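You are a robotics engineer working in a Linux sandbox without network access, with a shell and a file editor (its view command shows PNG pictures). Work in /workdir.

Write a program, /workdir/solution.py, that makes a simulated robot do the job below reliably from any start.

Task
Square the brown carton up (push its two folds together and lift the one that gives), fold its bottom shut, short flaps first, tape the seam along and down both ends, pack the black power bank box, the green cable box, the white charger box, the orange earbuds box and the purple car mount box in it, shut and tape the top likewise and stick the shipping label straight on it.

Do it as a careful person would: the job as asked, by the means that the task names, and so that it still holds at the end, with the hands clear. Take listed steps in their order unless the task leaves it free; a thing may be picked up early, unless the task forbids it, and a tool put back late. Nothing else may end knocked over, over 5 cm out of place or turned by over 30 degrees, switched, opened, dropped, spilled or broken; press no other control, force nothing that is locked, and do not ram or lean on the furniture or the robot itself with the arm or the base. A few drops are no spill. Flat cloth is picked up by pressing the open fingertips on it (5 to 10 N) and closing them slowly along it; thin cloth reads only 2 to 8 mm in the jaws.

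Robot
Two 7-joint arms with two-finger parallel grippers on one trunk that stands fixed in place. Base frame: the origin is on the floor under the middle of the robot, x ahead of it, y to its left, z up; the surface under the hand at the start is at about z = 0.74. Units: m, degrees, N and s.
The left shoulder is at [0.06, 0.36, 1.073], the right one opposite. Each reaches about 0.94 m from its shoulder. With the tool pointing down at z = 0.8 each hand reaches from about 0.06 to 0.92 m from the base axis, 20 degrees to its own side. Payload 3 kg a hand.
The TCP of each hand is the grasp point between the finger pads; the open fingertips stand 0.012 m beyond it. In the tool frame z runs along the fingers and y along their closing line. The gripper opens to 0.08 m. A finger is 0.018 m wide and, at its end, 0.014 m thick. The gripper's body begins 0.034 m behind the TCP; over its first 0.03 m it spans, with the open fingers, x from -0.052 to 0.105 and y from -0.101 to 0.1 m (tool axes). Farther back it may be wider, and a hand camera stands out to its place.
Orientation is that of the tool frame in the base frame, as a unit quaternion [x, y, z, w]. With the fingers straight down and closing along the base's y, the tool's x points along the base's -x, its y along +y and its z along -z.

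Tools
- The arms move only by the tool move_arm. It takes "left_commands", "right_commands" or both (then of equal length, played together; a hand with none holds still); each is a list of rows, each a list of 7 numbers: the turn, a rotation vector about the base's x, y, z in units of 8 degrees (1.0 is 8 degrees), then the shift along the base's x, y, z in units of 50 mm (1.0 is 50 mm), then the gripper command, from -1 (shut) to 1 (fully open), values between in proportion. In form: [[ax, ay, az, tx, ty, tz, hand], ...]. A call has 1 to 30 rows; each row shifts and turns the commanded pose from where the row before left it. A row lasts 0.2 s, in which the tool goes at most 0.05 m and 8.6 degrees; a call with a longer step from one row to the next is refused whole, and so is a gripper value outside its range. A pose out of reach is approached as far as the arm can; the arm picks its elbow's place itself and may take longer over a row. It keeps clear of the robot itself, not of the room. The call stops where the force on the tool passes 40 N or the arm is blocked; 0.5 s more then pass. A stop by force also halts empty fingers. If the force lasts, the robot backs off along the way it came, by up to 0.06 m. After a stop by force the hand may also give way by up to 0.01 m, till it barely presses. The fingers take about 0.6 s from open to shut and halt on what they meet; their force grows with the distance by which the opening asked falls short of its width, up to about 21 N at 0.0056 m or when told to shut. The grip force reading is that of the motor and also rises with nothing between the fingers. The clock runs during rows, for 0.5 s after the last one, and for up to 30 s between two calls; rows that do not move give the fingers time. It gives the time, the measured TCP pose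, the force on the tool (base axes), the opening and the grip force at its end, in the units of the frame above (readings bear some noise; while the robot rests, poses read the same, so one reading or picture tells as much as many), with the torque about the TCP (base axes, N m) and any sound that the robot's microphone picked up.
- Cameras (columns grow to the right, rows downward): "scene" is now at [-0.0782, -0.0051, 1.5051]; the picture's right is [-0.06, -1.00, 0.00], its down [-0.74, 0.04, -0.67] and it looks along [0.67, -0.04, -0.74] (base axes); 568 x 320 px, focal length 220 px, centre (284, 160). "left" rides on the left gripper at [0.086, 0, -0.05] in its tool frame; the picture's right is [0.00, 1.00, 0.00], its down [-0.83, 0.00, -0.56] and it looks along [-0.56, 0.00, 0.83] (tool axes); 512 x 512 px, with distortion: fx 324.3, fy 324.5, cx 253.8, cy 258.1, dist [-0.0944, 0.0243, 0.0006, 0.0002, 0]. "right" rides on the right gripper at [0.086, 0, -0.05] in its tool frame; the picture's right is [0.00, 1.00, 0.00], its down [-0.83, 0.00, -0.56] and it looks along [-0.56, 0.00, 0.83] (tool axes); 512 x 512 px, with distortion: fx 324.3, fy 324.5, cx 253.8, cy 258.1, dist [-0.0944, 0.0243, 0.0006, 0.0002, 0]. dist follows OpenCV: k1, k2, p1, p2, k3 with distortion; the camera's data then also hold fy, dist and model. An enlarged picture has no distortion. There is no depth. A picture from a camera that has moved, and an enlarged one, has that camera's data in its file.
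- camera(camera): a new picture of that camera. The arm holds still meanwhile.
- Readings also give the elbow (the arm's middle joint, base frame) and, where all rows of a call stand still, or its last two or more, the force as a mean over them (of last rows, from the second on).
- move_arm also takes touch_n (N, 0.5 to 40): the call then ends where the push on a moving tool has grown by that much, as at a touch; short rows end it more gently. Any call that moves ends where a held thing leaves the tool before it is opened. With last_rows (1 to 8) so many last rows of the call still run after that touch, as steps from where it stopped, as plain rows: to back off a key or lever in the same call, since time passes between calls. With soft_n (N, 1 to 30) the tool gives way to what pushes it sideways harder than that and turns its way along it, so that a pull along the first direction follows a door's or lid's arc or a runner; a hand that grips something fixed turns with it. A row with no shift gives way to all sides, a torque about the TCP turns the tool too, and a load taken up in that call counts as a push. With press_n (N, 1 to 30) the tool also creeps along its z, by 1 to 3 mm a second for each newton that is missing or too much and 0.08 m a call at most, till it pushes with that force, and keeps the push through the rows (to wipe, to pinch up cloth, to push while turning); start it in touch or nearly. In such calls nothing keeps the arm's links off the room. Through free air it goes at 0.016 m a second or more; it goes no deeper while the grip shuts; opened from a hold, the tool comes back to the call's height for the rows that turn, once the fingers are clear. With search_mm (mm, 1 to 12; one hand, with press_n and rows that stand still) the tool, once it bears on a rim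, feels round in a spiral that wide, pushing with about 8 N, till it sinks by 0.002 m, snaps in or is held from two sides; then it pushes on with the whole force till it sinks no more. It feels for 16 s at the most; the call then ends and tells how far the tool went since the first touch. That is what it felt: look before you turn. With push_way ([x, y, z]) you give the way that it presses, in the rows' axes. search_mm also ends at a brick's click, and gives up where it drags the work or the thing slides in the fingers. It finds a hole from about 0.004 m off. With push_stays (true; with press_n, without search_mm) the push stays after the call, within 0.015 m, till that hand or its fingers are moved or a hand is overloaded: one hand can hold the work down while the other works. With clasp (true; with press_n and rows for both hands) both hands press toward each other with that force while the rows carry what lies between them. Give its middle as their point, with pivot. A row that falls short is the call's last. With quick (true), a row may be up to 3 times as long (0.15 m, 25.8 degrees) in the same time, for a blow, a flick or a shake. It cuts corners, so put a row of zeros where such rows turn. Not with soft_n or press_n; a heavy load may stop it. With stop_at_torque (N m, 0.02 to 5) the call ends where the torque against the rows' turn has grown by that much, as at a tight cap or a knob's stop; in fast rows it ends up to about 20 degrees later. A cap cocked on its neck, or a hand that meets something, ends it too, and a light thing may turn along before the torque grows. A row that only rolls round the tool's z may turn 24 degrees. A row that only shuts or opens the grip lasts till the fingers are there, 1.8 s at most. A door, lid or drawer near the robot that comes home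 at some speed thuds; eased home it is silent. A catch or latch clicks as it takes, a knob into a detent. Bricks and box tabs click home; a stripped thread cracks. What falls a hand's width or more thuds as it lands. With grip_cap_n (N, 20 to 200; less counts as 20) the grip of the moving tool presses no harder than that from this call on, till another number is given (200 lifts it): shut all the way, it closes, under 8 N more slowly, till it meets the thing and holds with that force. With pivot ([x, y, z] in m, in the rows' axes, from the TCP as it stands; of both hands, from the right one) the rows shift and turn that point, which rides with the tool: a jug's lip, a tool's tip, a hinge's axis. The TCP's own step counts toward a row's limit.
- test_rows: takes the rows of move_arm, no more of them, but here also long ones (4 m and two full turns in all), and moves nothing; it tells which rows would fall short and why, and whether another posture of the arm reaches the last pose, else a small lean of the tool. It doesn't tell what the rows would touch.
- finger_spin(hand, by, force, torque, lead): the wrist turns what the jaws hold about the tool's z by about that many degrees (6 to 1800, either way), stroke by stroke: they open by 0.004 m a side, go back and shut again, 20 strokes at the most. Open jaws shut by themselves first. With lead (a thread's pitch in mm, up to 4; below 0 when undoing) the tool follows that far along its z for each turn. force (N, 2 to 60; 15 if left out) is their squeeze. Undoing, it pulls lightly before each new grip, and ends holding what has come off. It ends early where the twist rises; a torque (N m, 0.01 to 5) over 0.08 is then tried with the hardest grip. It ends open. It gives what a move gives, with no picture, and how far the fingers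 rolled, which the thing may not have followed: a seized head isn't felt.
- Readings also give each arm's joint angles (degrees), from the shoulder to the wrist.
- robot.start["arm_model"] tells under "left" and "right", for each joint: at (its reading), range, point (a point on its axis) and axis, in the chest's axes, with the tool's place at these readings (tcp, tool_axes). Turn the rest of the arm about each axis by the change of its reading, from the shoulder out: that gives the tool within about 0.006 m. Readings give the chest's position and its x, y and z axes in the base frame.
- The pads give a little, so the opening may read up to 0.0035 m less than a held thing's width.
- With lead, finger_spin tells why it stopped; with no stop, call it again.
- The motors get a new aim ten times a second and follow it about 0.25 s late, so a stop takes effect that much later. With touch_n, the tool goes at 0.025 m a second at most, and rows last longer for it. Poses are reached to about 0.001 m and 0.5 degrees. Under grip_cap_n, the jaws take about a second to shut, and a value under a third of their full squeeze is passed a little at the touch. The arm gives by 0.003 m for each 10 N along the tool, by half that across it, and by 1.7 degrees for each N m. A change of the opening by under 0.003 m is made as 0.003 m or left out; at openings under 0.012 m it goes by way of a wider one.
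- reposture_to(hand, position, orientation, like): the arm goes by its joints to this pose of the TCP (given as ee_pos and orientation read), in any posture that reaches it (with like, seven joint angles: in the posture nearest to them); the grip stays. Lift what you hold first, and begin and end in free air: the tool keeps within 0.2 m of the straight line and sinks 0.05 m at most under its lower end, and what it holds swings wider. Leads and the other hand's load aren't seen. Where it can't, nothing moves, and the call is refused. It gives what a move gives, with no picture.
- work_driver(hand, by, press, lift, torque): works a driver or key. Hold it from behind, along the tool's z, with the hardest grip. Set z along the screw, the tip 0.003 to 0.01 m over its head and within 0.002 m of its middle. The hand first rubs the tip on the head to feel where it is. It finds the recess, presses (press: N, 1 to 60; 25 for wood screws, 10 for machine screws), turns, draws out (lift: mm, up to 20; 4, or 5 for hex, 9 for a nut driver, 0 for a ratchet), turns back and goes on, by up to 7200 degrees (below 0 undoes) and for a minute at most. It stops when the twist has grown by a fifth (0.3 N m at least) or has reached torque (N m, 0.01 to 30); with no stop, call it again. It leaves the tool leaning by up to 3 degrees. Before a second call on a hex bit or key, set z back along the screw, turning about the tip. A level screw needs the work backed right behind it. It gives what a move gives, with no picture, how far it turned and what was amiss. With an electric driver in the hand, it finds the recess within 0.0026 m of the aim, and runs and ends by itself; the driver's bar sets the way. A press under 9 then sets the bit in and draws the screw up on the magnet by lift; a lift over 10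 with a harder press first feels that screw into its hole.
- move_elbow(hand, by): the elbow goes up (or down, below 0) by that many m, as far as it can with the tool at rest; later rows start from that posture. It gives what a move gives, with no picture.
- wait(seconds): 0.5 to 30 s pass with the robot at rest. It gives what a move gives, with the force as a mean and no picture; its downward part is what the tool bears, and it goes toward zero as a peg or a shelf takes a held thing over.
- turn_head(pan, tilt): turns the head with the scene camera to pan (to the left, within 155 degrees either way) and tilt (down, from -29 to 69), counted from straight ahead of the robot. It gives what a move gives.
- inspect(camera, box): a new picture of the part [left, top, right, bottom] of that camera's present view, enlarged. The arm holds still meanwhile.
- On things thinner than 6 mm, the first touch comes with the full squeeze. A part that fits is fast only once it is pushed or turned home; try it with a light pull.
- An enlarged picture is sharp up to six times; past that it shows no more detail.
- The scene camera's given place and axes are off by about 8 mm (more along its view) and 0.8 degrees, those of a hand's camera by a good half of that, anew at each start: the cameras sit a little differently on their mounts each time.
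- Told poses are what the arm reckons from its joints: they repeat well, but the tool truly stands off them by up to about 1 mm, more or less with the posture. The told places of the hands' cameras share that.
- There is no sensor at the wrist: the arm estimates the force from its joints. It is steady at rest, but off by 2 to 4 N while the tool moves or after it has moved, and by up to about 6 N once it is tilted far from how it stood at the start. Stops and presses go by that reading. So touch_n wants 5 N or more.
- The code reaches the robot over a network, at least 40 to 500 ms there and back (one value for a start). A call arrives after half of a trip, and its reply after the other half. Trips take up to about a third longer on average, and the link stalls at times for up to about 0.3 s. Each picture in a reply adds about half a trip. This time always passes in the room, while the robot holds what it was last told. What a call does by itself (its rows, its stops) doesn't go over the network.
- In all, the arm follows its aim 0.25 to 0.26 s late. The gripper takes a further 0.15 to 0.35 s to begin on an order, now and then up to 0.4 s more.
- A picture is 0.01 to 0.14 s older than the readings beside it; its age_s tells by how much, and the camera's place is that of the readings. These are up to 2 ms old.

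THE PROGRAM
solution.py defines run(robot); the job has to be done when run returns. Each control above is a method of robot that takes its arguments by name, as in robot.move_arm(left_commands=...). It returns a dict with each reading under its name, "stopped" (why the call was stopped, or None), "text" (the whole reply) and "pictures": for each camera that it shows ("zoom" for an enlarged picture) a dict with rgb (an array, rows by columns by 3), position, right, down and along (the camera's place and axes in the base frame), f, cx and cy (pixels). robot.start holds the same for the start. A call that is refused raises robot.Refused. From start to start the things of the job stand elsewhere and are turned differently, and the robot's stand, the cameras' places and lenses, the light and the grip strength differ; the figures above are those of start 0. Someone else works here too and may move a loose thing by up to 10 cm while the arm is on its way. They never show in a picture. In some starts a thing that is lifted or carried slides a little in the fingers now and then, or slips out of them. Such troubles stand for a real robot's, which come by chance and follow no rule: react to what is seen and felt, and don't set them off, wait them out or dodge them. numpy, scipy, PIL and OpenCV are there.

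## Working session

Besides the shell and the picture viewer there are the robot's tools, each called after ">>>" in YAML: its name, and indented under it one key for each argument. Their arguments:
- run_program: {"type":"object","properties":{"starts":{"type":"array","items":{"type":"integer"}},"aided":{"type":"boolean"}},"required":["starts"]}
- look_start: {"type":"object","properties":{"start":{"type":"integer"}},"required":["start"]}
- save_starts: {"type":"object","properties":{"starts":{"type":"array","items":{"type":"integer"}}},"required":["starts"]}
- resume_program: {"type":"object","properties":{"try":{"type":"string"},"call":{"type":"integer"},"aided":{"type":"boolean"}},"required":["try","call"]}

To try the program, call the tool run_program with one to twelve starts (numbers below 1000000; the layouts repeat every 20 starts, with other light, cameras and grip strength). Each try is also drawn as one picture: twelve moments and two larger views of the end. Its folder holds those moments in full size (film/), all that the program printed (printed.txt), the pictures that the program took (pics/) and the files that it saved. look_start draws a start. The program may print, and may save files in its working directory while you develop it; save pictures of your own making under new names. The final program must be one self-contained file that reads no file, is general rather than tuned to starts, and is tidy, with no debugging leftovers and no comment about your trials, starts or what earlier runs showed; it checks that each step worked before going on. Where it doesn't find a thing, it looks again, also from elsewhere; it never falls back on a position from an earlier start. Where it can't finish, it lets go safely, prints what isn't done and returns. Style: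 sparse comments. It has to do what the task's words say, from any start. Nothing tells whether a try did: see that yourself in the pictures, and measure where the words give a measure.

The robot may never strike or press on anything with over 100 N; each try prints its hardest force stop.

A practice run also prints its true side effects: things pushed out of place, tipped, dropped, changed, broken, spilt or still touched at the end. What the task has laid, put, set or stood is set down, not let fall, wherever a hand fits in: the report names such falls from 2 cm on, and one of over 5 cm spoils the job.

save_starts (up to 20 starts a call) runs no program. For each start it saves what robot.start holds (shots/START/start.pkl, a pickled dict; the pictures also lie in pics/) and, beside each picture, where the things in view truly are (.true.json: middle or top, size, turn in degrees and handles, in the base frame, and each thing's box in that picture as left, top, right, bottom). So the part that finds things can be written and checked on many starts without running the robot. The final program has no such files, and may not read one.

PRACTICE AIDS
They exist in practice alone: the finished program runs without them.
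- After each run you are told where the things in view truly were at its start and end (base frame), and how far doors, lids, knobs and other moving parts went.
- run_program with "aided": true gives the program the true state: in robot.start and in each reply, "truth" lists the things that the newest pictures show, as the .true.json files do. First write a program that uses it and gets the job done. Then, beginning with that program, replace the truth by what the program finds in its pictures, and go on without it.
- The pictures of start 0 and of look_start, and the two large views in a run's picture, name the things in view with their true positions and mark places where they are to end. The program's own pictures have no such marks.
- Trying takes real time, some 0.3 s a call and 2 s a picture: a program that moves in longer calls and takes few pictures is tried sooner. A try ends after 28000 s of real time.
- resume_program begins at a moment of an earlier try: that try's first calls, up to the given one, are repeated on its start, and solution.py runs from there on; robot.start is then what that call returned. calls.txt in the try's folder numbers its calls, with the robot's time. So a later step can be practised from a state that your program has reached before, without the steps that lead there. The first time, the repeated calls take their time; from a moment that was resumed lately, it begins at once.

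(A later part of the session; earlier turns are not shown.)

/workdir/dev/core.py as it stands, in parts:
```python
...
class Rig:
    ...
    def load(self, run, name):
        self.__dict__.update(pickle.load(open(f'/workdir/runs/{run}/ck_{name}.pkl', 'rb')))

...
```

```bash
cd /workdir/runs; for r in 087_start38 087_start24 078_start17 077_start17 070_start17 069_start17; do echo "--- $r"; grep -v '^\s*$' $r/printed.txt | grep -E '^#[0-9]+ \[|grasp in gun' | cut -c1-170 | head -22; done
```

```text
--- 087_start38
   grasp in gun [-0.0331 -0.0166  0.0067] droop -1.1 twist 0.9 roller [ 0.6   -0.337  0.822] 67 True
   grasp in gun [-0.0327 -0.0166  0.0066] droop -4.1 twist 0.3 roller [ 0.617 -0.317  0.775] 75 True
   grasp in gun [-0.033  -0.0177  0.0067] droop -3.8 twist 0.5 roller [ 0.773 -0.049  0.966] 89 True
#103 [0.14, -0.054, 45.0] F[-2.6, 2.5, -8.6] M-0.3 g22.0  
#104 [0.1238, -0.054, 45.0, 1.0, 0.0] F[0.6, 4.2, -8.2] M-0.48 g22.0  
#105 [0.1238, -0.054, 45.0, 3.0, 2.5] F[2.9, 3.7, -8.1] M-0.78 g22.2  
#106 [0.1238, -0.052, 45.0, 4.0, -2.5] F[4.3, 3.1, -8.7] M-0.95 g22.4 rip 
#107 [0.1238, -0.015, 40.0, 5.0, 0.0] F[2.0, 3.4, -7.0] M-0.58 g22.6 rip, rip 
#108 [0.1238, 0.0025, 25.0, 5.5, 0.0] F[1.2, 4.2, -8.0] M-0.28 g22.4 rip 
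#109 [0.1209, 0.0096, -18.0, 6.0, 0.0] F[2.8, 2.8, -8.6] M-0.83 g22.6  
#110 [0.1138, 0.0115, -20.0, 5.0, 0.0] F[2.3, 2.5, -4.4] M-0.82 g22.8  
#111 [0.05, 0.0115, 0.0, 5.0, 0.0] F[7.5, 3.1, 5.9] M-1.78 g28.4  
#112 [0.058, 0.0245, 5.0, 0.0, 0.0] F[0.9, 1.5, -5.6] M-0.43 g27.8  
#127 [0.02, 0.0125, 22.0, -2.5, 0.0] F[7.4, 2.9, -7.3] M-1.55 g35.0 rip, rip 
--- 087_start24
   grasp in gun [-0.0365 -0.0169  0.0074] droop 20.7 twist 0.3 roller [ 0.641 -0.209  0.805] 88 True
   grasp in gun [-0.0373 -0.017   0.0073] droop -7.9 twist 0.5 roller [ 0.606 -0.248  0.775] 71 True
   grasp in gun [-0.0369 -0.0167  0.0072] droop -8.1 twist 0.2 roller [0.75  0.002 0.966] 89 True
#103 [0.14, -0.054, 45.0] F[5.1, 5.4, -6.7] M0.07 g21.8  
#104 [0.1238, -0.054, 45.0, 1.0, 0.0] F[9.8, 5.1, -6.7] M-0.36 g22.2  
#105 [0.1238, -0.054, 45.0, 3.0, 2.5] F[10.5, 4.6, -7.0] M-0.4 g23.0  
#106 [0.1238, -0.052, 45.0, 4.0, -2.5] F[10.5, 5.8, -7.7] M-0.46 g23.4  
#107 [0.1238, -0.054, 45.0, 5.0, 2.5] F[10.7, 5.6, -7.5] M-0.74 g23.4  
#108 [0.1238, -0.052, 45.0, 6.0, -2.5] F[9.6, 5.0, -5.8] M-0.5 g24.2  
#109 [0.1238, -0.054, 45.0, 7.0, 2.5] F[10.0, 4.7, -6.9] M-0.48 g24.2  
#110 [0.1238, -0.052, 45.0, 8.0, -2.5] F[9.4, 5.9, -7.9] M-0.49 g24.6  
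#111 [0.1238, -0.054, 45.0, 9.0, 2.5] F[11.2, 4.6, -6.5] M-0.6 g25.0  
#112 [0.1238, -0.015, 40.0, 10.0, 0.0] F[10.0, 6.7, -7.5] M-0.55 g25.4 rip, rip 
#113 [0.1238, 0.0025, 25.0, 10.5, 0.0] F[8.1, 3.9, -5.9] M-0.43 g25.4 rip 
#114 [0.1209, 0.0096, -18.0, 11.0, 0.0] F[9.3, 6.2, -7.2] M-0.37 g25.0 rip 
#115 [0.1138, 0.0115, -20.0, 10.0, 0.0] F[10.6, 6.0, -5.5] M-0.46 g25.4  
#116 [0.05, 0.0115, 0.0, 10.0, 0.0] F[14.3, 4.3, 6.6] M-1.56 g33.5  
#117 [0.058, 0.0245, 5.0, 0.0, 0.0] F[6.2, 6.2, -3.8] M-0.03 g30.8  
--- 078_start17
#263 [0.14, -0.054, 45.0] F[0.1, -1.3, -2.6] M0.17 g22.0  
#264 [0.1238, -0.054, 45.0, 1.0, 0.0] F[1.7, -1.7, -2.6] M0.06 g22.0  
#265 [0.1238, -0.054, 45.0, 3.0, 2.5] F[2.1, -1.2, -2.2] M-0.25 g22.0   true [0.1214, 0.0013, -0.0511] tw0.4 dr-12.1 u-0.0328
#267 [0.1238, -0.052, 45.0, 4.0, -2.5] F[4.5, 1.0, -1.5] M-0.33 g22.0 rip  true [0.1221, 0.0013, -0.049] tw1.2 dr-12.2 u-0.0335
#269 [0.1238, -0.015, 40.0, 5.0, 0.0] F[5.4, -1.5, -3.4] M-0.31 g22.4 rip, rip  true [0.1226, 0.0038, -0.0138] tw2.6 dr-11.6 u-0.0339
#271 [0.1238, 0.0025, 25.0, 5.5, 0.0] F[3.5, -0.7, -0.1] M-0.03 g22.6 rip  true [0.118, 0.0042, 0.0037] tw3.2 dr-11.5 u-0.0340
#273 [0.1209, 0.0096, -18.0, 6.0, 0.0] F[5.2, -1.6, -0.2] M-0.66 g23.0   true [0.117, 0.0058, 0.007] tw3.8 dr-10.8 u-0.0338
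#275 [0.1138, 0.0115, -20.0, 5.0, 0.0] F[6.3, -2.2, 3.8] M-0.6 g23.2   true [0.1149, 0.0061, 0.0098] tw4.3 dr-10.8 u-0.0342
#277 [0.05, 0.0115, 0.0, 5.0, 0.0] F[-0.1, -0.2, 1.5] M0.33 g22.0 rip  true [0.0337, 0.0122, 0.0167] tw0.4 dr-9.1 u-0.0355
#279 [0.058, 0.0245, 5.0, 0.0, 0.0] F[-2.0, -1.0, -0.8] M0.34 g22.0   true [0.0593, 0.01, 0.0231] tw0.2 dr-8.8 u-0.0355
#292 [0.02, 0.0125, 22.0, -2.5, 0.0] F[0.8, 1.3, 7.0] M0.64 g22.2 rip  true [0.0245, 0.0097, 0.0131] tw-0.5 dr-9.1 u-0.0351
#294 [-0.095, 0.0125, 25.0, -3.0, 0.0] F[-0.6, -0.8, 5.8] M0.68 g22.4 rip, rip, rip  true [-0.0921, 0.0096, 0.012] tw-1.2 dr-9.2 u-0.0353
#296 [-0.1238, 0.0025, -8.0, -4.5, 0.0] F[-2.2, 0.1, 1.1] M0.79 g22.6   true [-0.119, 0.0092, 0.0022] tw-2.3 dr-9.1 u-0.0353
#298 [-0.1238, -0.012, -38.0, -5.5, 0.0] F[-0.6, -0.9, 0.7] M0.42 g23.4   true [-0.1216, 0.0106, -0.012] tw-4.3 dr-8.5 u-0.0353
#300 [-0.1238, -0.032, -66.0, -7.2, 0.0] F[-3.8, -0.2, -0.6] M0.5 g23.8 rip  true [-0.1209, 0.0096, -0.0289] tw-5.1 dr-8.9 u-0.0354
#302 [-0.1238, -0.06, -62.0, -8.0, 0.0] F[-6.0, -1.8, 1.2] M0.62 g23.8 rip, snap, rip  true [-0.1199, 0.0092, -0.0551] tw-4.9 dr-9.1 u-0.0356
#304 [-0.1238, -0.06, -52.0, -8.0, 0.0] F[-7.0, -0.8, -1.5] M0.85 g24.1   true [-0.1217, 0.0094, -0.0585] tw-6.2 dr-9.1 u-0.0347
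#306 [-0.1238, -0.06, -47.0, -8.0, 0.0] F[-4.3, -0.4, -2.8] M0.59 g24.1   true [-0.1197, 0.0089, -0.0585] tw-5.8 dr-9.3 u-0.0354
#308 [-0.1238, -0.06, -43.0, -8.0, 0.0] F[-3.4, -0.0, -1.5] M0.74 g24.1   true [-0.1189, 0.0092, -0.0582] tw-5.6 dr-8.9 u-0.0356
#310 [-0.1238, -0.06, -39.0, -8.0, 0.0] F[-6.0, -0.9, -0.9] M0.73 g24.1 snap  true [-0.1212, 0.0086, -0.0599] tw-6.1 dr-9.2 u-0.0356
#312 [-0.15, 0.04, -35.0] F[-1.1, 0.4, -2.8] M0.33 g24.1   true [-0.1662, 0.0115, 0.0321] tw-6.2 dr-8.5 u-0.0360
--- 077_start17
   grasp in gun [-0.0335 -0.0167  0.0034] droop -5.5 twist 0.3 roller [ 0.508 -0.316  0.825] 63 True
   grasp in gun [-0.0337 -0.0168  0.0033] droop -12.1 twist 0.0 roller [ 0.519 -0.303  0.778] 68 True
#263 [0.14, -0.054, 45.0] F[0.1, -1.3, -2.6] M0.17 g22.0  
#264 [0.1238, -0.054, 45.0, 1.0, 0.0] F[1.7, -1.7, -2.6] M0.06 g22.0  
#265 [0.1238, -0.054, 45.0, 3.0, 2.5] F[2.1, -1.2, -2.2] M-0.25 g22.0   true [0.1214, 0.0014, -0.0511] tw0.5 dr-12.1 u-0.0328
#267 [0.1238, -0.052, 45.0, 4.0, -2.5] F[4.5, 1.0, -1.5] M-0.33 g22.0 rip  true [0.1221, 0.0013, -0.049] tw1.2 dr-12.2 u-0.0335
#269 [0.1238, -0.015, 40.0, 5.0, 0.0] F[5.4, -1.5, -3.4] M-0.31 g22.4 rip, rip  true [0.1226, 0.0038, -0.0138] tw2.6 dr-11.6 u-0.0339
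#271 [0.1238, 0.0025, 25.0, 5.5, 0.0] F[3.5, -0.7, -0.1] M-0.03 g22.6 rip  true [0.118, 0.0042, 0.0037] tw3.2 dr-11.5 u-0.0340
#273 [0.1209, 0.0096, -18.0, 6.0, 0.0] F[5.2, -1.6, -0.2] M-0.66 g23.0   true [0.117, 0.0058, 0.007] tw3.8 dr-10.8 u-0.0335
#275 [0.1138, 0.0115, -20.0, 5.0, 0.0] F[6.3, -2.2, 3.8] M-0.6 g23.2   true [0.1149, 0.0061, 0.0098] tw4.3 dr-10.8 u-0.0342
--- 070_start17
#89 [0.02, 0.0125, 22.0, -2.5, 0.0] F[1.0, -1.4, 5.5] M0.83 g22.2 rip  true [0.0222, 0.0019, 0.0128] tw-1.1 dr-6.9 u-0.0341
#91 [-0.095, 0.0125, 25.0, -3.0, 0.0] F[1.7, -0.3, 5.2] M0.84 g22.6 rip, rip, rip  true [-0.0927, 0.0018, 0.0123] tw-1.6 dr-6.7 u-0.0334
#93 [-0.1238, 0.0025, -8.0, -4.5, 0.0] F[-1.9, 0.4, 1.0] M0.73 g23.4   true [-0.1261, 0.0022, 0.0012] tw-4.4 dr-6.3 u-0.0333
#95 [-0.1238, -0.012, -38.0, -5.5, 0.0] F[-0.8, -1.8, -1.2] M0.6 g24.1   true [-0.1257, 0.0035, -0.0155] tw-5.8 dr-5.9 u-0.0342
#97 [-0.1238, -0.032, -66.0, -7.2, 0.0] F[-5.2, -0.8, 0.9] M0.94 g24.7 rip, rip  true [-0.1252, 0.0036, -0.0376] tw-7.4 dr-5.7 u-0.0349
#99 [-0.1238, -0.06, -62.0, -8.0, 0.0] F[-6.3, -1.0, 1.1] M0.98 g24.7   true [-0.127, 0.0033, -0.0659] tw-8.4 dr-6.0 u-0.0343
#101 [-0.1238, -0.06, -52.0, -8.0, 0.0] F[-5.7, -2.0, -3.0] M0.73 g24.9   true [-0.1255, 0.0017, -0.0657] tw-8.0 dr-6.4 u-0.0347
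#103 [-0.1238, -0.06, -47.0, -8.0, 0.0] F[-6.0, 0.7, -4.1] M0.91 g24.9   true [-0.1246, 0.003, -0.0648] tw-7.8 dr-5.9 u-0.0351
#105 [-0.1238, -0.06, -43.0, -8.0, 0.0] F[-7.1, -0.9, -1.0] M0.87 g24.9 snap  true [-0.1269, 0.0032, -0.0644] tw-8.3 dr-5.9 u-0.0340
#107 [-0.15, 0.04, -35.0] F[0.8, -0.4, -3.8] M0.41 g24.5   true [-0.1703, 0.0033, 0.0292] tw-7.2 dr-6.0 u-0.0351
--- 069_start17
#62 [0.14, -0.054, 45.0] F[-0.9, -0.3, -0.4] M0.23 g22.0  
#63 [0.1238, -0.054, 45.0, 1.0, 0.0] F[1.3, -0.7, -2.9] M0.17 g22.0  
#64 [0.1238, -0.054, 45.0, 3.0, 2.5] F[1.3, -2.3, -3.6] M-0.3 g22.0 rip  true [0.1224, 0.0008, -0.0502] tw0.3 dr-6.4 u-0.0343
#66 [0.1238, -0.015, 40.0, 4.0, 0.0] F[3.1, -1.0, -3.0] M-0.08 g22.4 rip, rip  true [0.1234, -0.0004, -0.0133] tw2.3 dr-6.6 u-0.0333
#68 [0.1238, 0.0025, 25.0, 4.5, 0.0] F[0.4, -1.9, -1.6] M0.26 g22.2   true [0.1171, 0.0001, 0.0056] tw1.6 dr-6.8 u-0.0346
#70 [0.1209, 0.0096, -18.0, 5.0, 0.0] F[2.9, -0.1, 1.4] M-0.31 g22.4 rip  true [0.1176, 0.0002, 0.008] tw2.3 dr-6.6 u-0.0343
#72 [0.1138, 0.0115, -20.0, 4.0, 0.0] F[4.8, -0.4, 3.5] M-0.52 g22.4   true [0.1144, 0.0002, 0.0108] tw2.8 dr-6.9 u-0.0342
#74 [0.05, 0.0115, -12.0, 2.0, 0.0] F[0.8, -1.8, 8.1] M0.13 g23.4 rip  true [0.0623, 0.0029, 0.0132] tw5.4 dr-6.7 u-0.0347
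#76 [0.058, 0.0245, 0.0, 0.0, 0.0] F[-2.6, -0.4, -1.1] M0.26 g22.0 rip  true [0.0613, 0.0003, 0.0219] tw0.5 dr-6.7 u-0.0340
#89 [0.02, 0.0125, 22.0, -2.5, 0.0] F[1.0, -1.4, 5.5] M0.83 g22.2 rip  true [0.0222, 0.002, 0.0128] tw-0.9 dr-6.9 u-0.0342
#91 [-0.095, 0.0125, 25.0, -3.0, 0.0] F[1.0, -0.1, 5.8] M0.92 g22.6 rip, rip, rip  true [-0.0948, 0.0034, 0.0133] tw-2.1 dr-6.0 u-0.0338
#93 [-0.1209, 0.0096, -14.0, -4.5, 0.0] F[0.6, -1.5, 0.4] M0.66 g23.2   true [-0.1206, 0.002, 0.0086] tw-3.7 dr-6.5 u-0.0336
#95 [-0.1238, 0.0025, -58.0, -6.0, 0.0] F[-6.8, -0.9, 5.2] M0.48 g23.6   true [-0.1202, 0.0006, 0.0071] tw-4.2 dr-7.3 u-0.0339
#97 [-0.1238, -0.02, -68.0, -7.0, 0.0] F[-11.9, -3.2, 10.0] M-0.3 g22.0   true [-0.1134, 0.0007, 0.0071] tw0.9 dr-7.6 u-0.0325
#99 [-0.1238, -0.06, -62.0, -8.0, 0.0] F[-8.9, -3.0, 10.4] M-1.48 g27.2   true [-0.0868, 0.0183, 0.0163] tw15.1 dr-0.6 u-0.0351
#101 [-0.1238, -0.06, -52.0, -8.0, 0.0] F[-1.9, 0.0, 7.0] M-1.13 g28.7   true [-0.0693, 0.024, 0.0167] tw18.3 dr0.9 u-0.0369
#103 [-0.1238, -0.06, -47.0, -8.0, 0.0] F[-2.6, -1.4, 8.6] M-1.26 g29.3   true [-0.0607, 0.0292, 0.0183] tw20.0 dr2.6 u-0.0377
#105 [-0.1238, -0.06, -43.0, -8.0, 0.0] F[-2.9, -0.2, 10.3] M-1.3 g29.8   true [-0.0541, 0.0295, 0.0167] tw20.8 dr2.5 u-0.0377
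#107 [-0.1238, -0.06, -39.0, -8.0, 0.0] F[-5.3, -2.6, 13.1] M-1.56 g30.2   true [-0.0476, 0.0337, 0.0191] tw22.2 dr4.2 u-0.0377
#109 [-0.1238, -0.06, -35.0, -8.0, 0.0] F[-16.6, -5.9, 20.9] M-2.12 g30.6   true [-0.0455, 0.0332, 0.0165] tw21.8 dr4.0 u-0.0379
#111 [-0.15, 0.04, -35.0] F[0.0, 1.8, -3.8] M0.34 g24.9   true [-0.1716, 0.0398, 0.0259] tw-8.4 dr6.9 u-0.0435
```

```bash
cd /workdir/runs; ls 078_start17 078_start17/pics | head -50; ls 070_start17; ls 085_start17; ls 087_start20 | tr '\n' ' '
```

```text
078_start17:
a.png
calls.txt
ck_down.pkl
ck_side.pkl
ck_taped2.pkl
ck_top.pkl
film
film.png
pics
printed.txt
solution.py

078_start17/pics:
324_right.json
324_right.png
326_right.json
326_right.png
328_right.json
328_right.png
330_right.json
330_right.png
333_right.json
333_right.png
335_right.json
335_right.png
337_right.json
337_right.png
339_right.json
339_right.png
346_zoom.json
346_zoom.png
353_right.json
353_right.png
355_right.json
355_right.png
357_right.json
357_right.png
359_right.json
359_right.png
361_right.json
361_right.png
363_right.json
363_right.png
365_right.json
365_right.png
367_right.json
367_right.png
369_right.json
369_right.png
a.png
calls.txt
ck_cut.pkl
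ck_down.pkl
ck_taped.pkl
film
film.png
pics
printed.txt
solution.py
a.png
b.png
c.png
calls.txt
ck_label.pkl
ck_laid.pkl
d.png
e.png
f.png
film
film.png
g.png
h.png
i.png
j.png
k.png
l.png
m.png
pics
printed.txt
solution.py
calls.txt ck_s0.pkl ck_s1.pkl ck_s10.pkl ck_s2.pkl ck_s3.pkl ck_s4.pkl ck_s5.pkl ck_s6.pkl ck_s7.pkl ck_s8.pkl ck_s9.pkl film film.png pics printed.txt rec_001_survey.pkl rec_003_survey.pkl rec_004_survey.pkl rec_005_survey.pkl rec_007_survey.pkl rec_010_survey.pkl rec_013_survey.pkl rec_016_survey.pkl rec_019_survey.pkl rec_022_blank.pkl rec_030_blank.pkl rec_042_tube.pkl rec_051_stand_up.pkl rec_063_fold_shorts.pkl rec_073_fold_longs.pkl rec_079_fold_longs.pkl rec_083_gun.pkl rec_090_inhand.pkl rec_096_inhand.pkl rec_100_inhand.pkl rec_122_tape2.pkl rec_149_return_gun.pkl rec_158_onend.pkl rec_168_flip.pkl solution.py 
```

```bash
cd /workdir; rm -f tmp/m.png; python dev/mont.py tmp/m.png 2 760 runs/078_start17/a.png runs/070_start17/a.png; cat dev/mont.py dev/vis0.py
```

```text
import sys
from PIL import Image, ImageDraw
out,cols,w=sys.argv[1],int(sys.argv[2]),int(sys.argv[3])
ims=[]
for f in sys.argv[4:]:
    rot=f.endswith(':r'); f=f[:-2] if rot else f
    try: im=Image.open(f).convert('RGB')
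    except Exception: continue
    if rot: im=im.rotate(180)
    s=min(w/im.width,0.75*w/im.height); im=im.resize((int(im.width*s),int(im.height*s)),Image.LANCZOS)
    ImageDraw.Draw(im).text((2,2),f.split('/')[-1],fill=(255,255,0)); ims.append(im)
rows=[ims[i:i+cols] for i in range(0,len(ims),cols)]
W=Image.new('RGB',(max(sum(i.width for i in r) for r in rows),sum(max(i.height for i in r) for r in rows)))
y=0
for r in rows:
    x=0
    for im in r: W.paste(im,(x,y)); x+=im.width
    y+=max(i.height for i in r)
W.save(out)
import numpy as np, cv2
from PIL import Image, ImageDraw
def project(p,X):
    X=np.asarray(X,float); d=X-p['position']
    z=d@p['along']; x=d@p['right']/z; y=d@p['down']/z
    if p.get('dist') is not None:
        k1,k2,p1,p2,k3=p['dist']; r2=x*x+y*y; s=1+k1*r2+k2*r2**2+k3*r2**3
        x,y=x*s+2*p1*x*y+p2*(r2+2*x*x), y*s+p1*(r2+2*y*y)+2*p2*x*y
    return np.stack([p['cx']+p['f']*x,p['cy']+p.get('fy',p['f'])*y],-1)
def ortho(p,o,eu,ev,ur,vr,res,grid=0.01):
    u=np.arange(ur[0],ur[1],res); v=np.arange(vr[1],vr[0],-res)
    U,V=np.meshgrid(u,v); X=np.array(o)+U[...,None]*np.array(eu)+V[...,None]*np.array(ev)
    q=(project(p,X)-0.5).astype(np.float32)
    im=cv2.remap(p['rgb'],q[...,0],q[...,1],cv2.INTER_CUBIC)
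    im=Image.fromarray(im); d=ImageDraw.Draw(im,'RGBA')
    if grid:
        for k in range(int(np.ceil(ur[0]/grid)),int(ur[1]/grid)+1):
            x=(k*grid-ur[0])/res; d.line([x,0,x,im.height],fill=(0,255,255,130 if k%5==0 else 50)); 
            if k%2==0: d.text((x+1,0),str(int(round(k*grid*1000))),fill=(255,255,0))
        for k in range(int(np.ceil(vr[0]/grid)),int(vr[1]/grid)+1):
            y=(vr[1]-k*grid)/res; d.line([0,y,im.width,y],fill=(0,255,255,130 if k%5==0 else 50)); 
            if k%2==0: d.text((0,y),str(int(round(k*grid*1000))),fill=(255,255,0))
    return im
```

View /workdir/tmp/m.png

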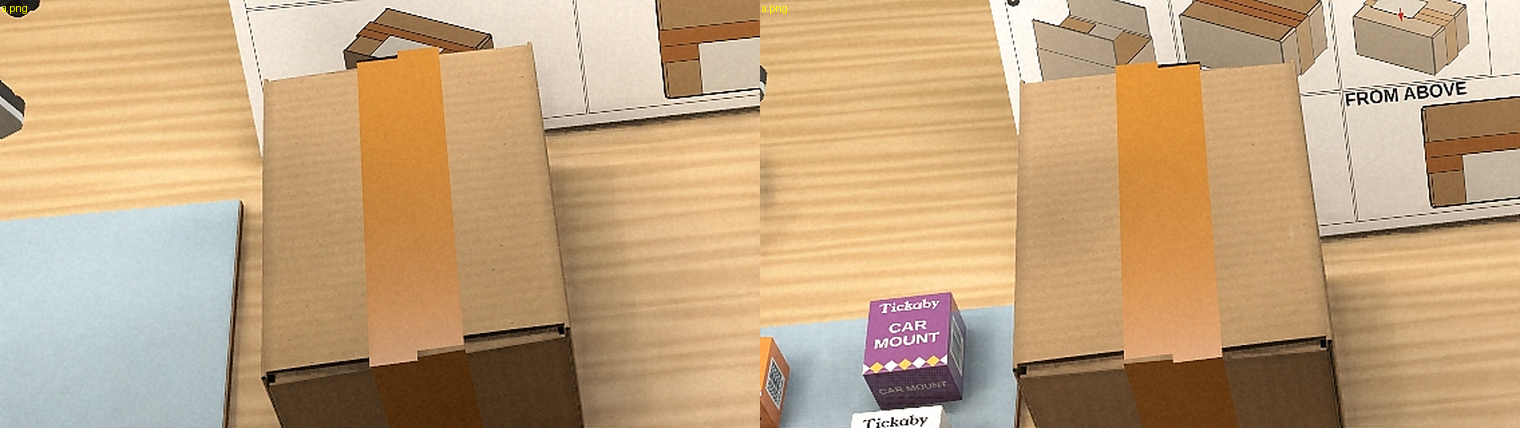

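```bash
cd /workdir/runs; grep -v '^\s*$' 087_start29/printed.txt | sed -n '/===== 4/,$p' | cut -c1-330; echo; for s in 38 24 20; do grep -v '^\s*$' 087_start$s/printed.txt | sed -n '/===== 5/,/===== 7/p' | grep -E 'joints|flaps|carton' | cut -c1-200; echo; done
```

```text
===== 4 fold_shorts
#56 t87  | l [0.358, 0.095, 1.024] e[-2, 0, -1] 0d F[1.4, -0.7, -0.3] g0.0/22 | r [0.638, 0.046, 1.025] e[-2, 0, 0] 0d F[0.4, 0.2, -0.5] g0.0/21 
   joints [29, -23, 12, 150, 6, 53, -63] [2, 40, 46, 80, -29, 73, -30]
#57 t88 [0.131, 0.058] | l [0.369, 0.093, 0.987] e[-2, 0, 0] 0d F[0.1, -0.5, 1.3] g0.0/21 | r [0.627, 0.048, 0.988] e[-2, 1, 0] 0d F[-0.6, 0.5, -0.3] g0.0/21 
#58 t90  | l [0.368, 0.093, 0.987] e[-3, 1, 0] 0d F[-2.8, -0.3, 0.7] g29.4/0 | r [0.628, 0.048, 0.987] e[-1, 0, 0] 0d F[2.2, 0.7, 0.0] g29.4/0 
#59 t91  | l [0.368, 0.094, 0.986] e[-3, 1, -1] 1d F[-5.0, 0.4, 0.9] g54.6/0 | r [0.629, 0.047, 0.987] e[0, 0, 0] 0d F[4.1, 0.1, 0.3] g54.6/0 
#60 t92  | l [0.368, 0.094, 0.986] e[-3, 1, -1] 0d F[-5.5, -0.1, 0.8] g78.8/0 | r [0.629, 0.047, 0.988] e[0, 0, 1] 0d F[4.8, 0.4, 0.4] g78.8/0 
#61 t97 [0.127, -0.018] | l [0.374, 0.091, 0.914] e[-1, -1, 3] 1d F[-0.2, 0.4, 7.8] g79.8/0 | r [0.622, 0.05, 0.915] e[-3, 2, 4] 0d F[-2.8, 0.4, 6.5] g80.1/0 
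#62 t99 [0.127, 0.1] | l [0.373, 0.093, 1.028] e[-2, 1, -1] 0d F[0.1, 0.4, 0.9] g79.8/0 | r [0.623, 0.049, 1.029] e[-2, 1, 0] 0d F[-1.0, 0.3, 0.5] g79.8/0 
#63 t100  | l [0.402, 0.26, 1.049] e[-2, 1, 0] 0d F[-0.7, -0.5, 0.8] g79.8/0 | r [0.594, -0.119, 1.05] e[-1, 0, 1] 0d F[-0.2, 1.0, 0.2] g79.8/0 
   carton  [ [0.516, 0.144, 0.866] y170.0 t90] [i [0.502, 0.069, 0.911] y170.0 tNone] lbf=62 Bw=91 fbf=0 lw=89 Bbf=1 rbf=66 rw=89
   flaps {'left': 0.1, 'right': 1.0} moved [ 0.0021 -0.0006] 0.0 True
== checkpoint s5 call 66
===== 5 fold_longs
#67 t102  | l [0.507, 0.108, 1.029] e[-2, 0, 0] 0d F[-0.3, -0.4, 1.6] g79.8/0 | r [0.57, -0.023, 1.032] e[-2, 1, 1] 0d F[0.0, -1.2, 2.0] g0.0/21 
#68 t105  | l [0.507, 0.109, 0.923] e[-2, 0, 1] 0d F[-1.0, -1.1, 4.6] g79.4/0 
#69 t108  | r [0.577, 0.013, 0.991] e[-1, 1, 4] 0d F[2.0, 1.8, 10.9] g0.0/22 
#70 t110  | l [0.468, 0.238, 1.038] e[-2, 1, -1] 0d F[-0.3, -2.5, 0.3] g79.8/0 
#71 t113  | r [0.58, 0.036, 0.933] e[-2, 2, 5] 0d F[1.4, 3.8, 12.0] g0.0/21 
   joints [20, -19, -3, 144, -2, 55, -82] [-30, 50, 66, 126, -3, 2, -64]
#72 t118  | l [0.461, 0.256, 1.031] e[-3, 1, 0] 0d F[0.4, -1.8, 0.5] g0.0/21 
#73 t119  | l [0.444, 0.156, 1.031] e[-3, -1, 0] 0d F[0.8, -0.2, -0.3] g0.0/21 
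   carton  [ [0.522, 0.143, 0.866] y170.0 t90] [i [0.508, 0.068, 0.911] y170.0 tNone] lbf=90 Bw=92 fbf=0 lw=88 Bbf=90 ltf=0 rbf=90 rw=88
   flaps {'left': 0.1, 'right': 90.3} moved [0.0061 0.0001] 0.0 True
#77 t125  | l [0.437, 0.08, 0.931] e[-2, 0, 5] 0d F[-5.4, 1.5, 12.5] g0.0/21 
#78 t128  | l [0.437, 0.079, 0.934] e[-2, -1, 8] 0d F[-2.9, -1.6, 2.2] g19.6/0 
#79 t130  | r [0.554, -0.112, 1.019] e[-2, 1, 1] 0d F[1.9, 2.4, 3.7] g0.0/21 
   carton  [ [0.524, 0.149, 0.866] y169.0 t90] [i [0.51, 0.074, 0.911] y169.0 tNone] lbf=90 Btf=-2 Bw=92 fbf=87 Bbf=86 rbf=90 rw=88 rtf=0
   flaps {'left': 87.3, 'right': 86.5} moved [0.0009 0.0063] -1.0 True
== checkpoint s6 call 82
===== 6 take_gun
#83 t136  | r [0.534, -0.213, 0.876] e[-3, 1, 1] 0d F[0.0, 1.3, 1.4] g54.6/0 
#86 t138  | r [0.534, -0.214, 0.776] e[-2, 0, 1] 0d F[-1.4, 1.3, 1.7] g54.6/0 
#87 t141  | r [0.534, -0.213, 0.777] e[-3, 0, 2] 0d F[-2.0, 2.2, 1.6] g24.1/19 
#88 t144  | r [0.534, -0.214, 0.876] e[-3, 0, 1] 0d F[-0.4, 0.8, -3.9] g22.0/22 
#89 t146  | r [0.535, -0.213, 1.017] e[-2, 0, 2] 0d F[-0.9, 0.1, -5.2] g22.0/21 
#90 t152  | r [0.612, -0.172, 0.987] e[-1, 1, 0] 1d F[2.5, 2.7, -2.5] g22.0/21 
   joints [14, -1, 22, 142, 1, 38, 26] [-64, 72, 86, 145, 21, -33, 79]
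   grasp in gun [-0.035  -0.0162  0.0065] droop 4.4 twist 0.6 roller [ 0.578 -0.204  0.813] 73 True
#93 t155  | r [0.612, -0.173, 0.94] e[-2, 0, 1] 0d F[2.6, 3.2, -2.4] g22.0/21 
#94 t156  | r [0.61, -0.173, 0.931] e[-3, 0, 5] 0d F[1.1, 2.5, 0.1] g22.0/22 {'right hand out of reach, approached as far as the arm can': 'row 3 (row 3: joint 6 at its end (1 is at the shoulder); short by 0.005 m and 0.0 degrees)'}
   joints [14, -1, 22, 142, 1, 38, 26] [-58, 64, 73, 145, 4, -33, 97]
 FAILED 6 take_gun row 3 (row 3: joint 6 at its end (1 is at the shoulder); short by 0.005 m and 0.0 degrees) []

   joints [4, 4, 18, 119, -2, 57, -76] [-17, 37, 42, 108, 48, 28, -107]
   carton  [ [0.625, 0.053, 0.866] y170.0 t90] [i [0.612, -0.022, 0.911] y170.0 tNone] Bbf=90 Bw=91 fbf=0 lbf=90 lw=89 rbf=90 rw=89 ltf=0
   flaps {'right': 90.3, 'left': 0.1} moved [0.0039 0.0007] 0.0 True
   carton  [ [0.627, 0.059, 0.866] y169.0 t90] [i [0.612, -0.016, 0.911] y169.0 tNone] Bbf=86 Bw=91 Btf=-2 fbf=87 lbf=90 rbf=90 rw=89 rtf=0
   flaps {'right': 85.6, 'left': 86.7} moved [-0.001   0.0059] -1.0 True
   joints [19, 21, 20, 113, -10, 47, 34] [-28, 9, 28, 133, 110, 43, 28]
   joints [19, 21, 20, 113, -10, 47, 34] [-35, 18, 30, 133, 115, 56, 14]
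   joints [19, 21, 20, 113, -10, 47, 34] [-12, 52, 36, 67, 78, 59, 79]

   joints [6, 0, 13, 124, 0, 57, -82] [-24, 48, 56, 109, 24, 18, -88]
   carton  [ [0.605, 0.1, 0.866] y171.0 t90] [i [0.593, 0.024, 0.911] y171.0 tNone] Bw=91 Btf=0 Bbf=90 lbf=90 fbf=0 lw=89 ltf=0 rbf=90
   flaps {'right': 90.3, 'left': 0.1} moved [-0.0072  0.0008] 1.0 True
   carton  [ [0.607, 0.105, 0.866] y171.0 t90] [i [0.594, 0.029, 0.911] y171.0 tNone] Bw=91 Btf=-2 Bbf=86 lbf=90 fbf=87 rbf=90 rw=89 rtf=0
   flaps {'right': 85.9, 'left': 86.9} moved [0.0002 0.0051] 0.0 True
   joints [16, 14, 20, 123, -7, 43, 30] [-46, 15, 57, 131, 120, 30, 19]
   joints [16, 14, 20, 123, -7, 43, 30] [-44, 24, 49, 132, 124, 46, 5]
   joints [16, 14, 20, 123, -7, 43, 31] [-14, 56, 48, 69, 75, 52, 76]

   joints [18, -13, 9, 138, 2, 55, -75] [2, 17, 24, 126, 80, 34, -126]
   carton  [ [0.516, 0.057, 0.866] y170.0 t90] [i [0.502, -0.018, 0.911] y170.0 tNone] Bw=91 lw=89 lbf=90 ltf=0 rw=89 rbf=90 Bbf=90 fbf=0
   flaps {'right': 90.3, 'left': 0.1} moved [0.0016 0.0023] 0.0 True
   carton  [ [0.516, 0.06, 0.866] y170.0 t90] [i [0.503, -0.015, 0.911] y170.0 tNone] Btf=-2 Bw=91 lbf=90 rtf=0 rw=89 rbf=90 Bbf=87 fbf=87
   flaps {'right': 86.8, 'left': 87.2} moved [0.0005 0.0031] 0.0 True
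   joints [16, 8, 29, 132, -6, 41, 39] [-20, 8, 18, 134, 110, 44, 28]
   joints [16, 8, 29, 132, -6, 41, 39] [-26, 17, 20, 134, 116, 59, 15]
   joints [16, 8, 29, 132, -6, 41, 39] [-14, 30, 31, 98, 98, 65, 64]
```

```bash
cd /workdir; python - <<'E'
import pickle
s=pickle.load(open('shots/0/start.pkl','rb'))
print([k for k in s])
E
grep -h "mean" runs/087_start20/calls.txt | head -3; head -c 600 runs/087_start20/calls.txt; ls shots; cat tmp/cal.py
```

```text
['stopped', 'text', 'time', 'left_ee_pos', 'left_orientation', 'left_contact_force', 'left_moment', 'left_finger_gap', 'left_grasp_force', 'left_joint angles', 'left_elbow', 'right_ee_pos', 'right_orientation', 'right_contact_force', 'right_moment', 'right_finger_gap', 'right_grasp_force', 'right_joint angles', 'right_elbow', 'chest position', 'chest axes', 'head pan, tilt', 'pictures', 'arm_model']
1 2.4 s move_arm
2 2.5 s camera
3 2.6 s camera
4 2.8 s inspect
5 2.9 s inspect
6 3.1 s inspect
7 9.0 s move_arm
8 9.1 s camera
9 9.2 s camera
10 12.7 s move_arm
11 12.8 s camera
12 13.0 s camera
13 16.5 s move_arm
14 16.6 s camera
15 16.7 s camera
16 20.2 s move_arm
17 20.3 s camera
18 20.4 s camera
19 22.7 s move_arm
20 22.8 s camera
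21 22.9 s camera
22 28.0 s move_arm
23 28.1 s inspect
24 28.2 s camera
25 28.4 s camera
26 29.6 s move_arm
27 30.8 s move_arm
28 32.2 s move_arm
29 33.8 s move_arm
30 35.0 s move_arm
31 35.1 s inspect
32 35.2 s camera
33 35.4 s camera
34 37.2 s move_arm
35 39.2 s0
1
10
11
12
13
14
15
16
17
18
19
2
3
4
5
6
7
8
9
import sys,pickle,time; sys.path.insert(0,'/workdir/dev')
from core import *
import cv2
from scipy.optimize import least_squares
from itertools import combinations
CAMS=('left','right','scene')
def rays(p,uv):
    K=np.array([[p['f'],0,p['cx']],[0,p.get('fy') or p['f'],p['cy']],[0,0,1]])
    d=np.array(p['dist'],float) if p.get('dist') is not None else np.zeros(5)
    xy=cv2.undistortPoints(uv[:,None].astype(np.float64),K,d)[:,0]
    r=np.c_[xy,np.ones(len(xy))]; r/=np.linalg.norm(r,axis=1)[:,None]
    return r@np.array([p['right'],p['down'],p['along']])
def feats(p,off=0.5):
    g=cv2.cvtColor(p['rgb'],cv2.COLOR_RGB2GRAY)
    k,d=cv2.SIFT_create(1500,contrastThreshold=0.015,enable_precise_upscale=True).detectAndCompute(g,None)
    d=np.sqrt(d/d.sum(1,keepdims=True))
    return rays(p,np.array([x.pt for x in k])+off),d
def gaps(a,ra,b,rb):
    n=np.cross(ra,rb); s=np.linalg.norm(n,axis=1); d=b-a
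    ta=np.sum(np.cross(d,rb)*n,1)/s**2; tb=np.sum(np.cross(d,ra)*n,1)/s**2
    return np.sum(d*n,1)/s/np.hypot(ta,tb),ta,tb
def calibrate(pics,off=0.5,say=True):
    F=[feats(p,off) for p in pics]; M=[]
    for i,j in combinations(range(len(pics)),2):
        a,b=pics[i]['position'],pics[j]['position']
        if np.linalg.norm(a-b)<0.04: continue
        S=F[i][1]@F[j][1].T; best=S.argmax(1); top=np.sort(S,1)[:,-2:]
        ok=(S.argmax(0)[best]==np.arange(len(S)))&(1-top[:,1]<0.7*(1-top[:,0]))
        ra,rb=F[i][0][ok],F[j][0][best[ok]]
        e,ta,tb=gaps(a,ra,b,rb); ok=(abs(e)<0.03)&(np.minimum(ta,tb)>0.17)&(ta<2)
        if ok.sum()>=6: M.append((i,j,ra[ok],rb[ok]))
    mounts=[p['tcp'][:3,:3] for p in pics]
    def placed(x,k,r):
        c=x.reshape(3,6)[CAMS.index(pics[k]['cam'])]; R=mounts[k]
        return pics[k]['position']+R@c[:3], r@Rotation.from_rotvec(R@c[3:]).as_matrix().T
    sig=np.array([.003]*3+[.005]*3+[.003]*3+[.005]*3+[.006]*3+[.009]*3)
    def err(x): return [gaps(*placed(x,i,ra),*placed(x,j,rb))[0] for i,j,ra,rb in M]
    x=np.zeros(18)
    w=np.concatenate([np.full(len(m[2]),min(1,np.sqrt(25/len(m[2])))) for m in M])
    for scale in (0.01,0.004,0.002,0.0015):
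        def res(x):
            e=np.concatenate(err(x))/scale
            return np.r_[w*np.sign(e)*np.sqrt(np.log1p(e*e)),x/sig]
        x=least_squares(res,x,x_scale=sig,max_nfev=8).x
    E=err(x); e=np.concatenate(E)
    if say:
        print('pairs',len(M),'matches',len(e),'inl',(abs(e)<0.003).sum(),'med',np.median(abs(e)).round(5))
        print(np.round(x.reshape(3,6)*[1e3,1e3,1e3,57.3,57.3,57.3],2))
    P=[]
    for (i,j,ra,rb),e in zip(M,E):
        a,r=placed(x,i,ra); b,r2=placed(x,j,rb); _,ta,tb=gaps(a,r,b,r2)
        ok=(abs(e)<0.002)&(np.sum(r*r2,1)<0.96); P.append((a+r*ta[:,None])[ok])
    return x,np.concatenate(P),M
if __name__=='__main__':
  for s in (37,58,28,46):
    pics,truth=pickle.load(open(f'/workdir/runs/086_start{s}/survey.pkl','rb'))
    t=time.time(); x,P,M=calibrate(pics); print(s,time.time()-t)
    for n,t in truth.items():
        if 'box' in n or 'label' in n:
            ok=(np.linalg.norm(P[:,:2]-t['centre'][:2],axis=1)<0.04)&(abs(P[:,2]-t['foot_top_z'][1])<0.01)
            if ok.sum(): print('  ',n[:6],ok.sum(),np.round(np.median(P[ok,2])-t['foot_top_z'][1],4),end='')
    fl=P[abs(P[:,2])<0.05,2]; print(' floor',len(fl),np.median(fl) if len(fl) else '')
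  print([(i,j,len(a)) for i,j,a,b in M])
```

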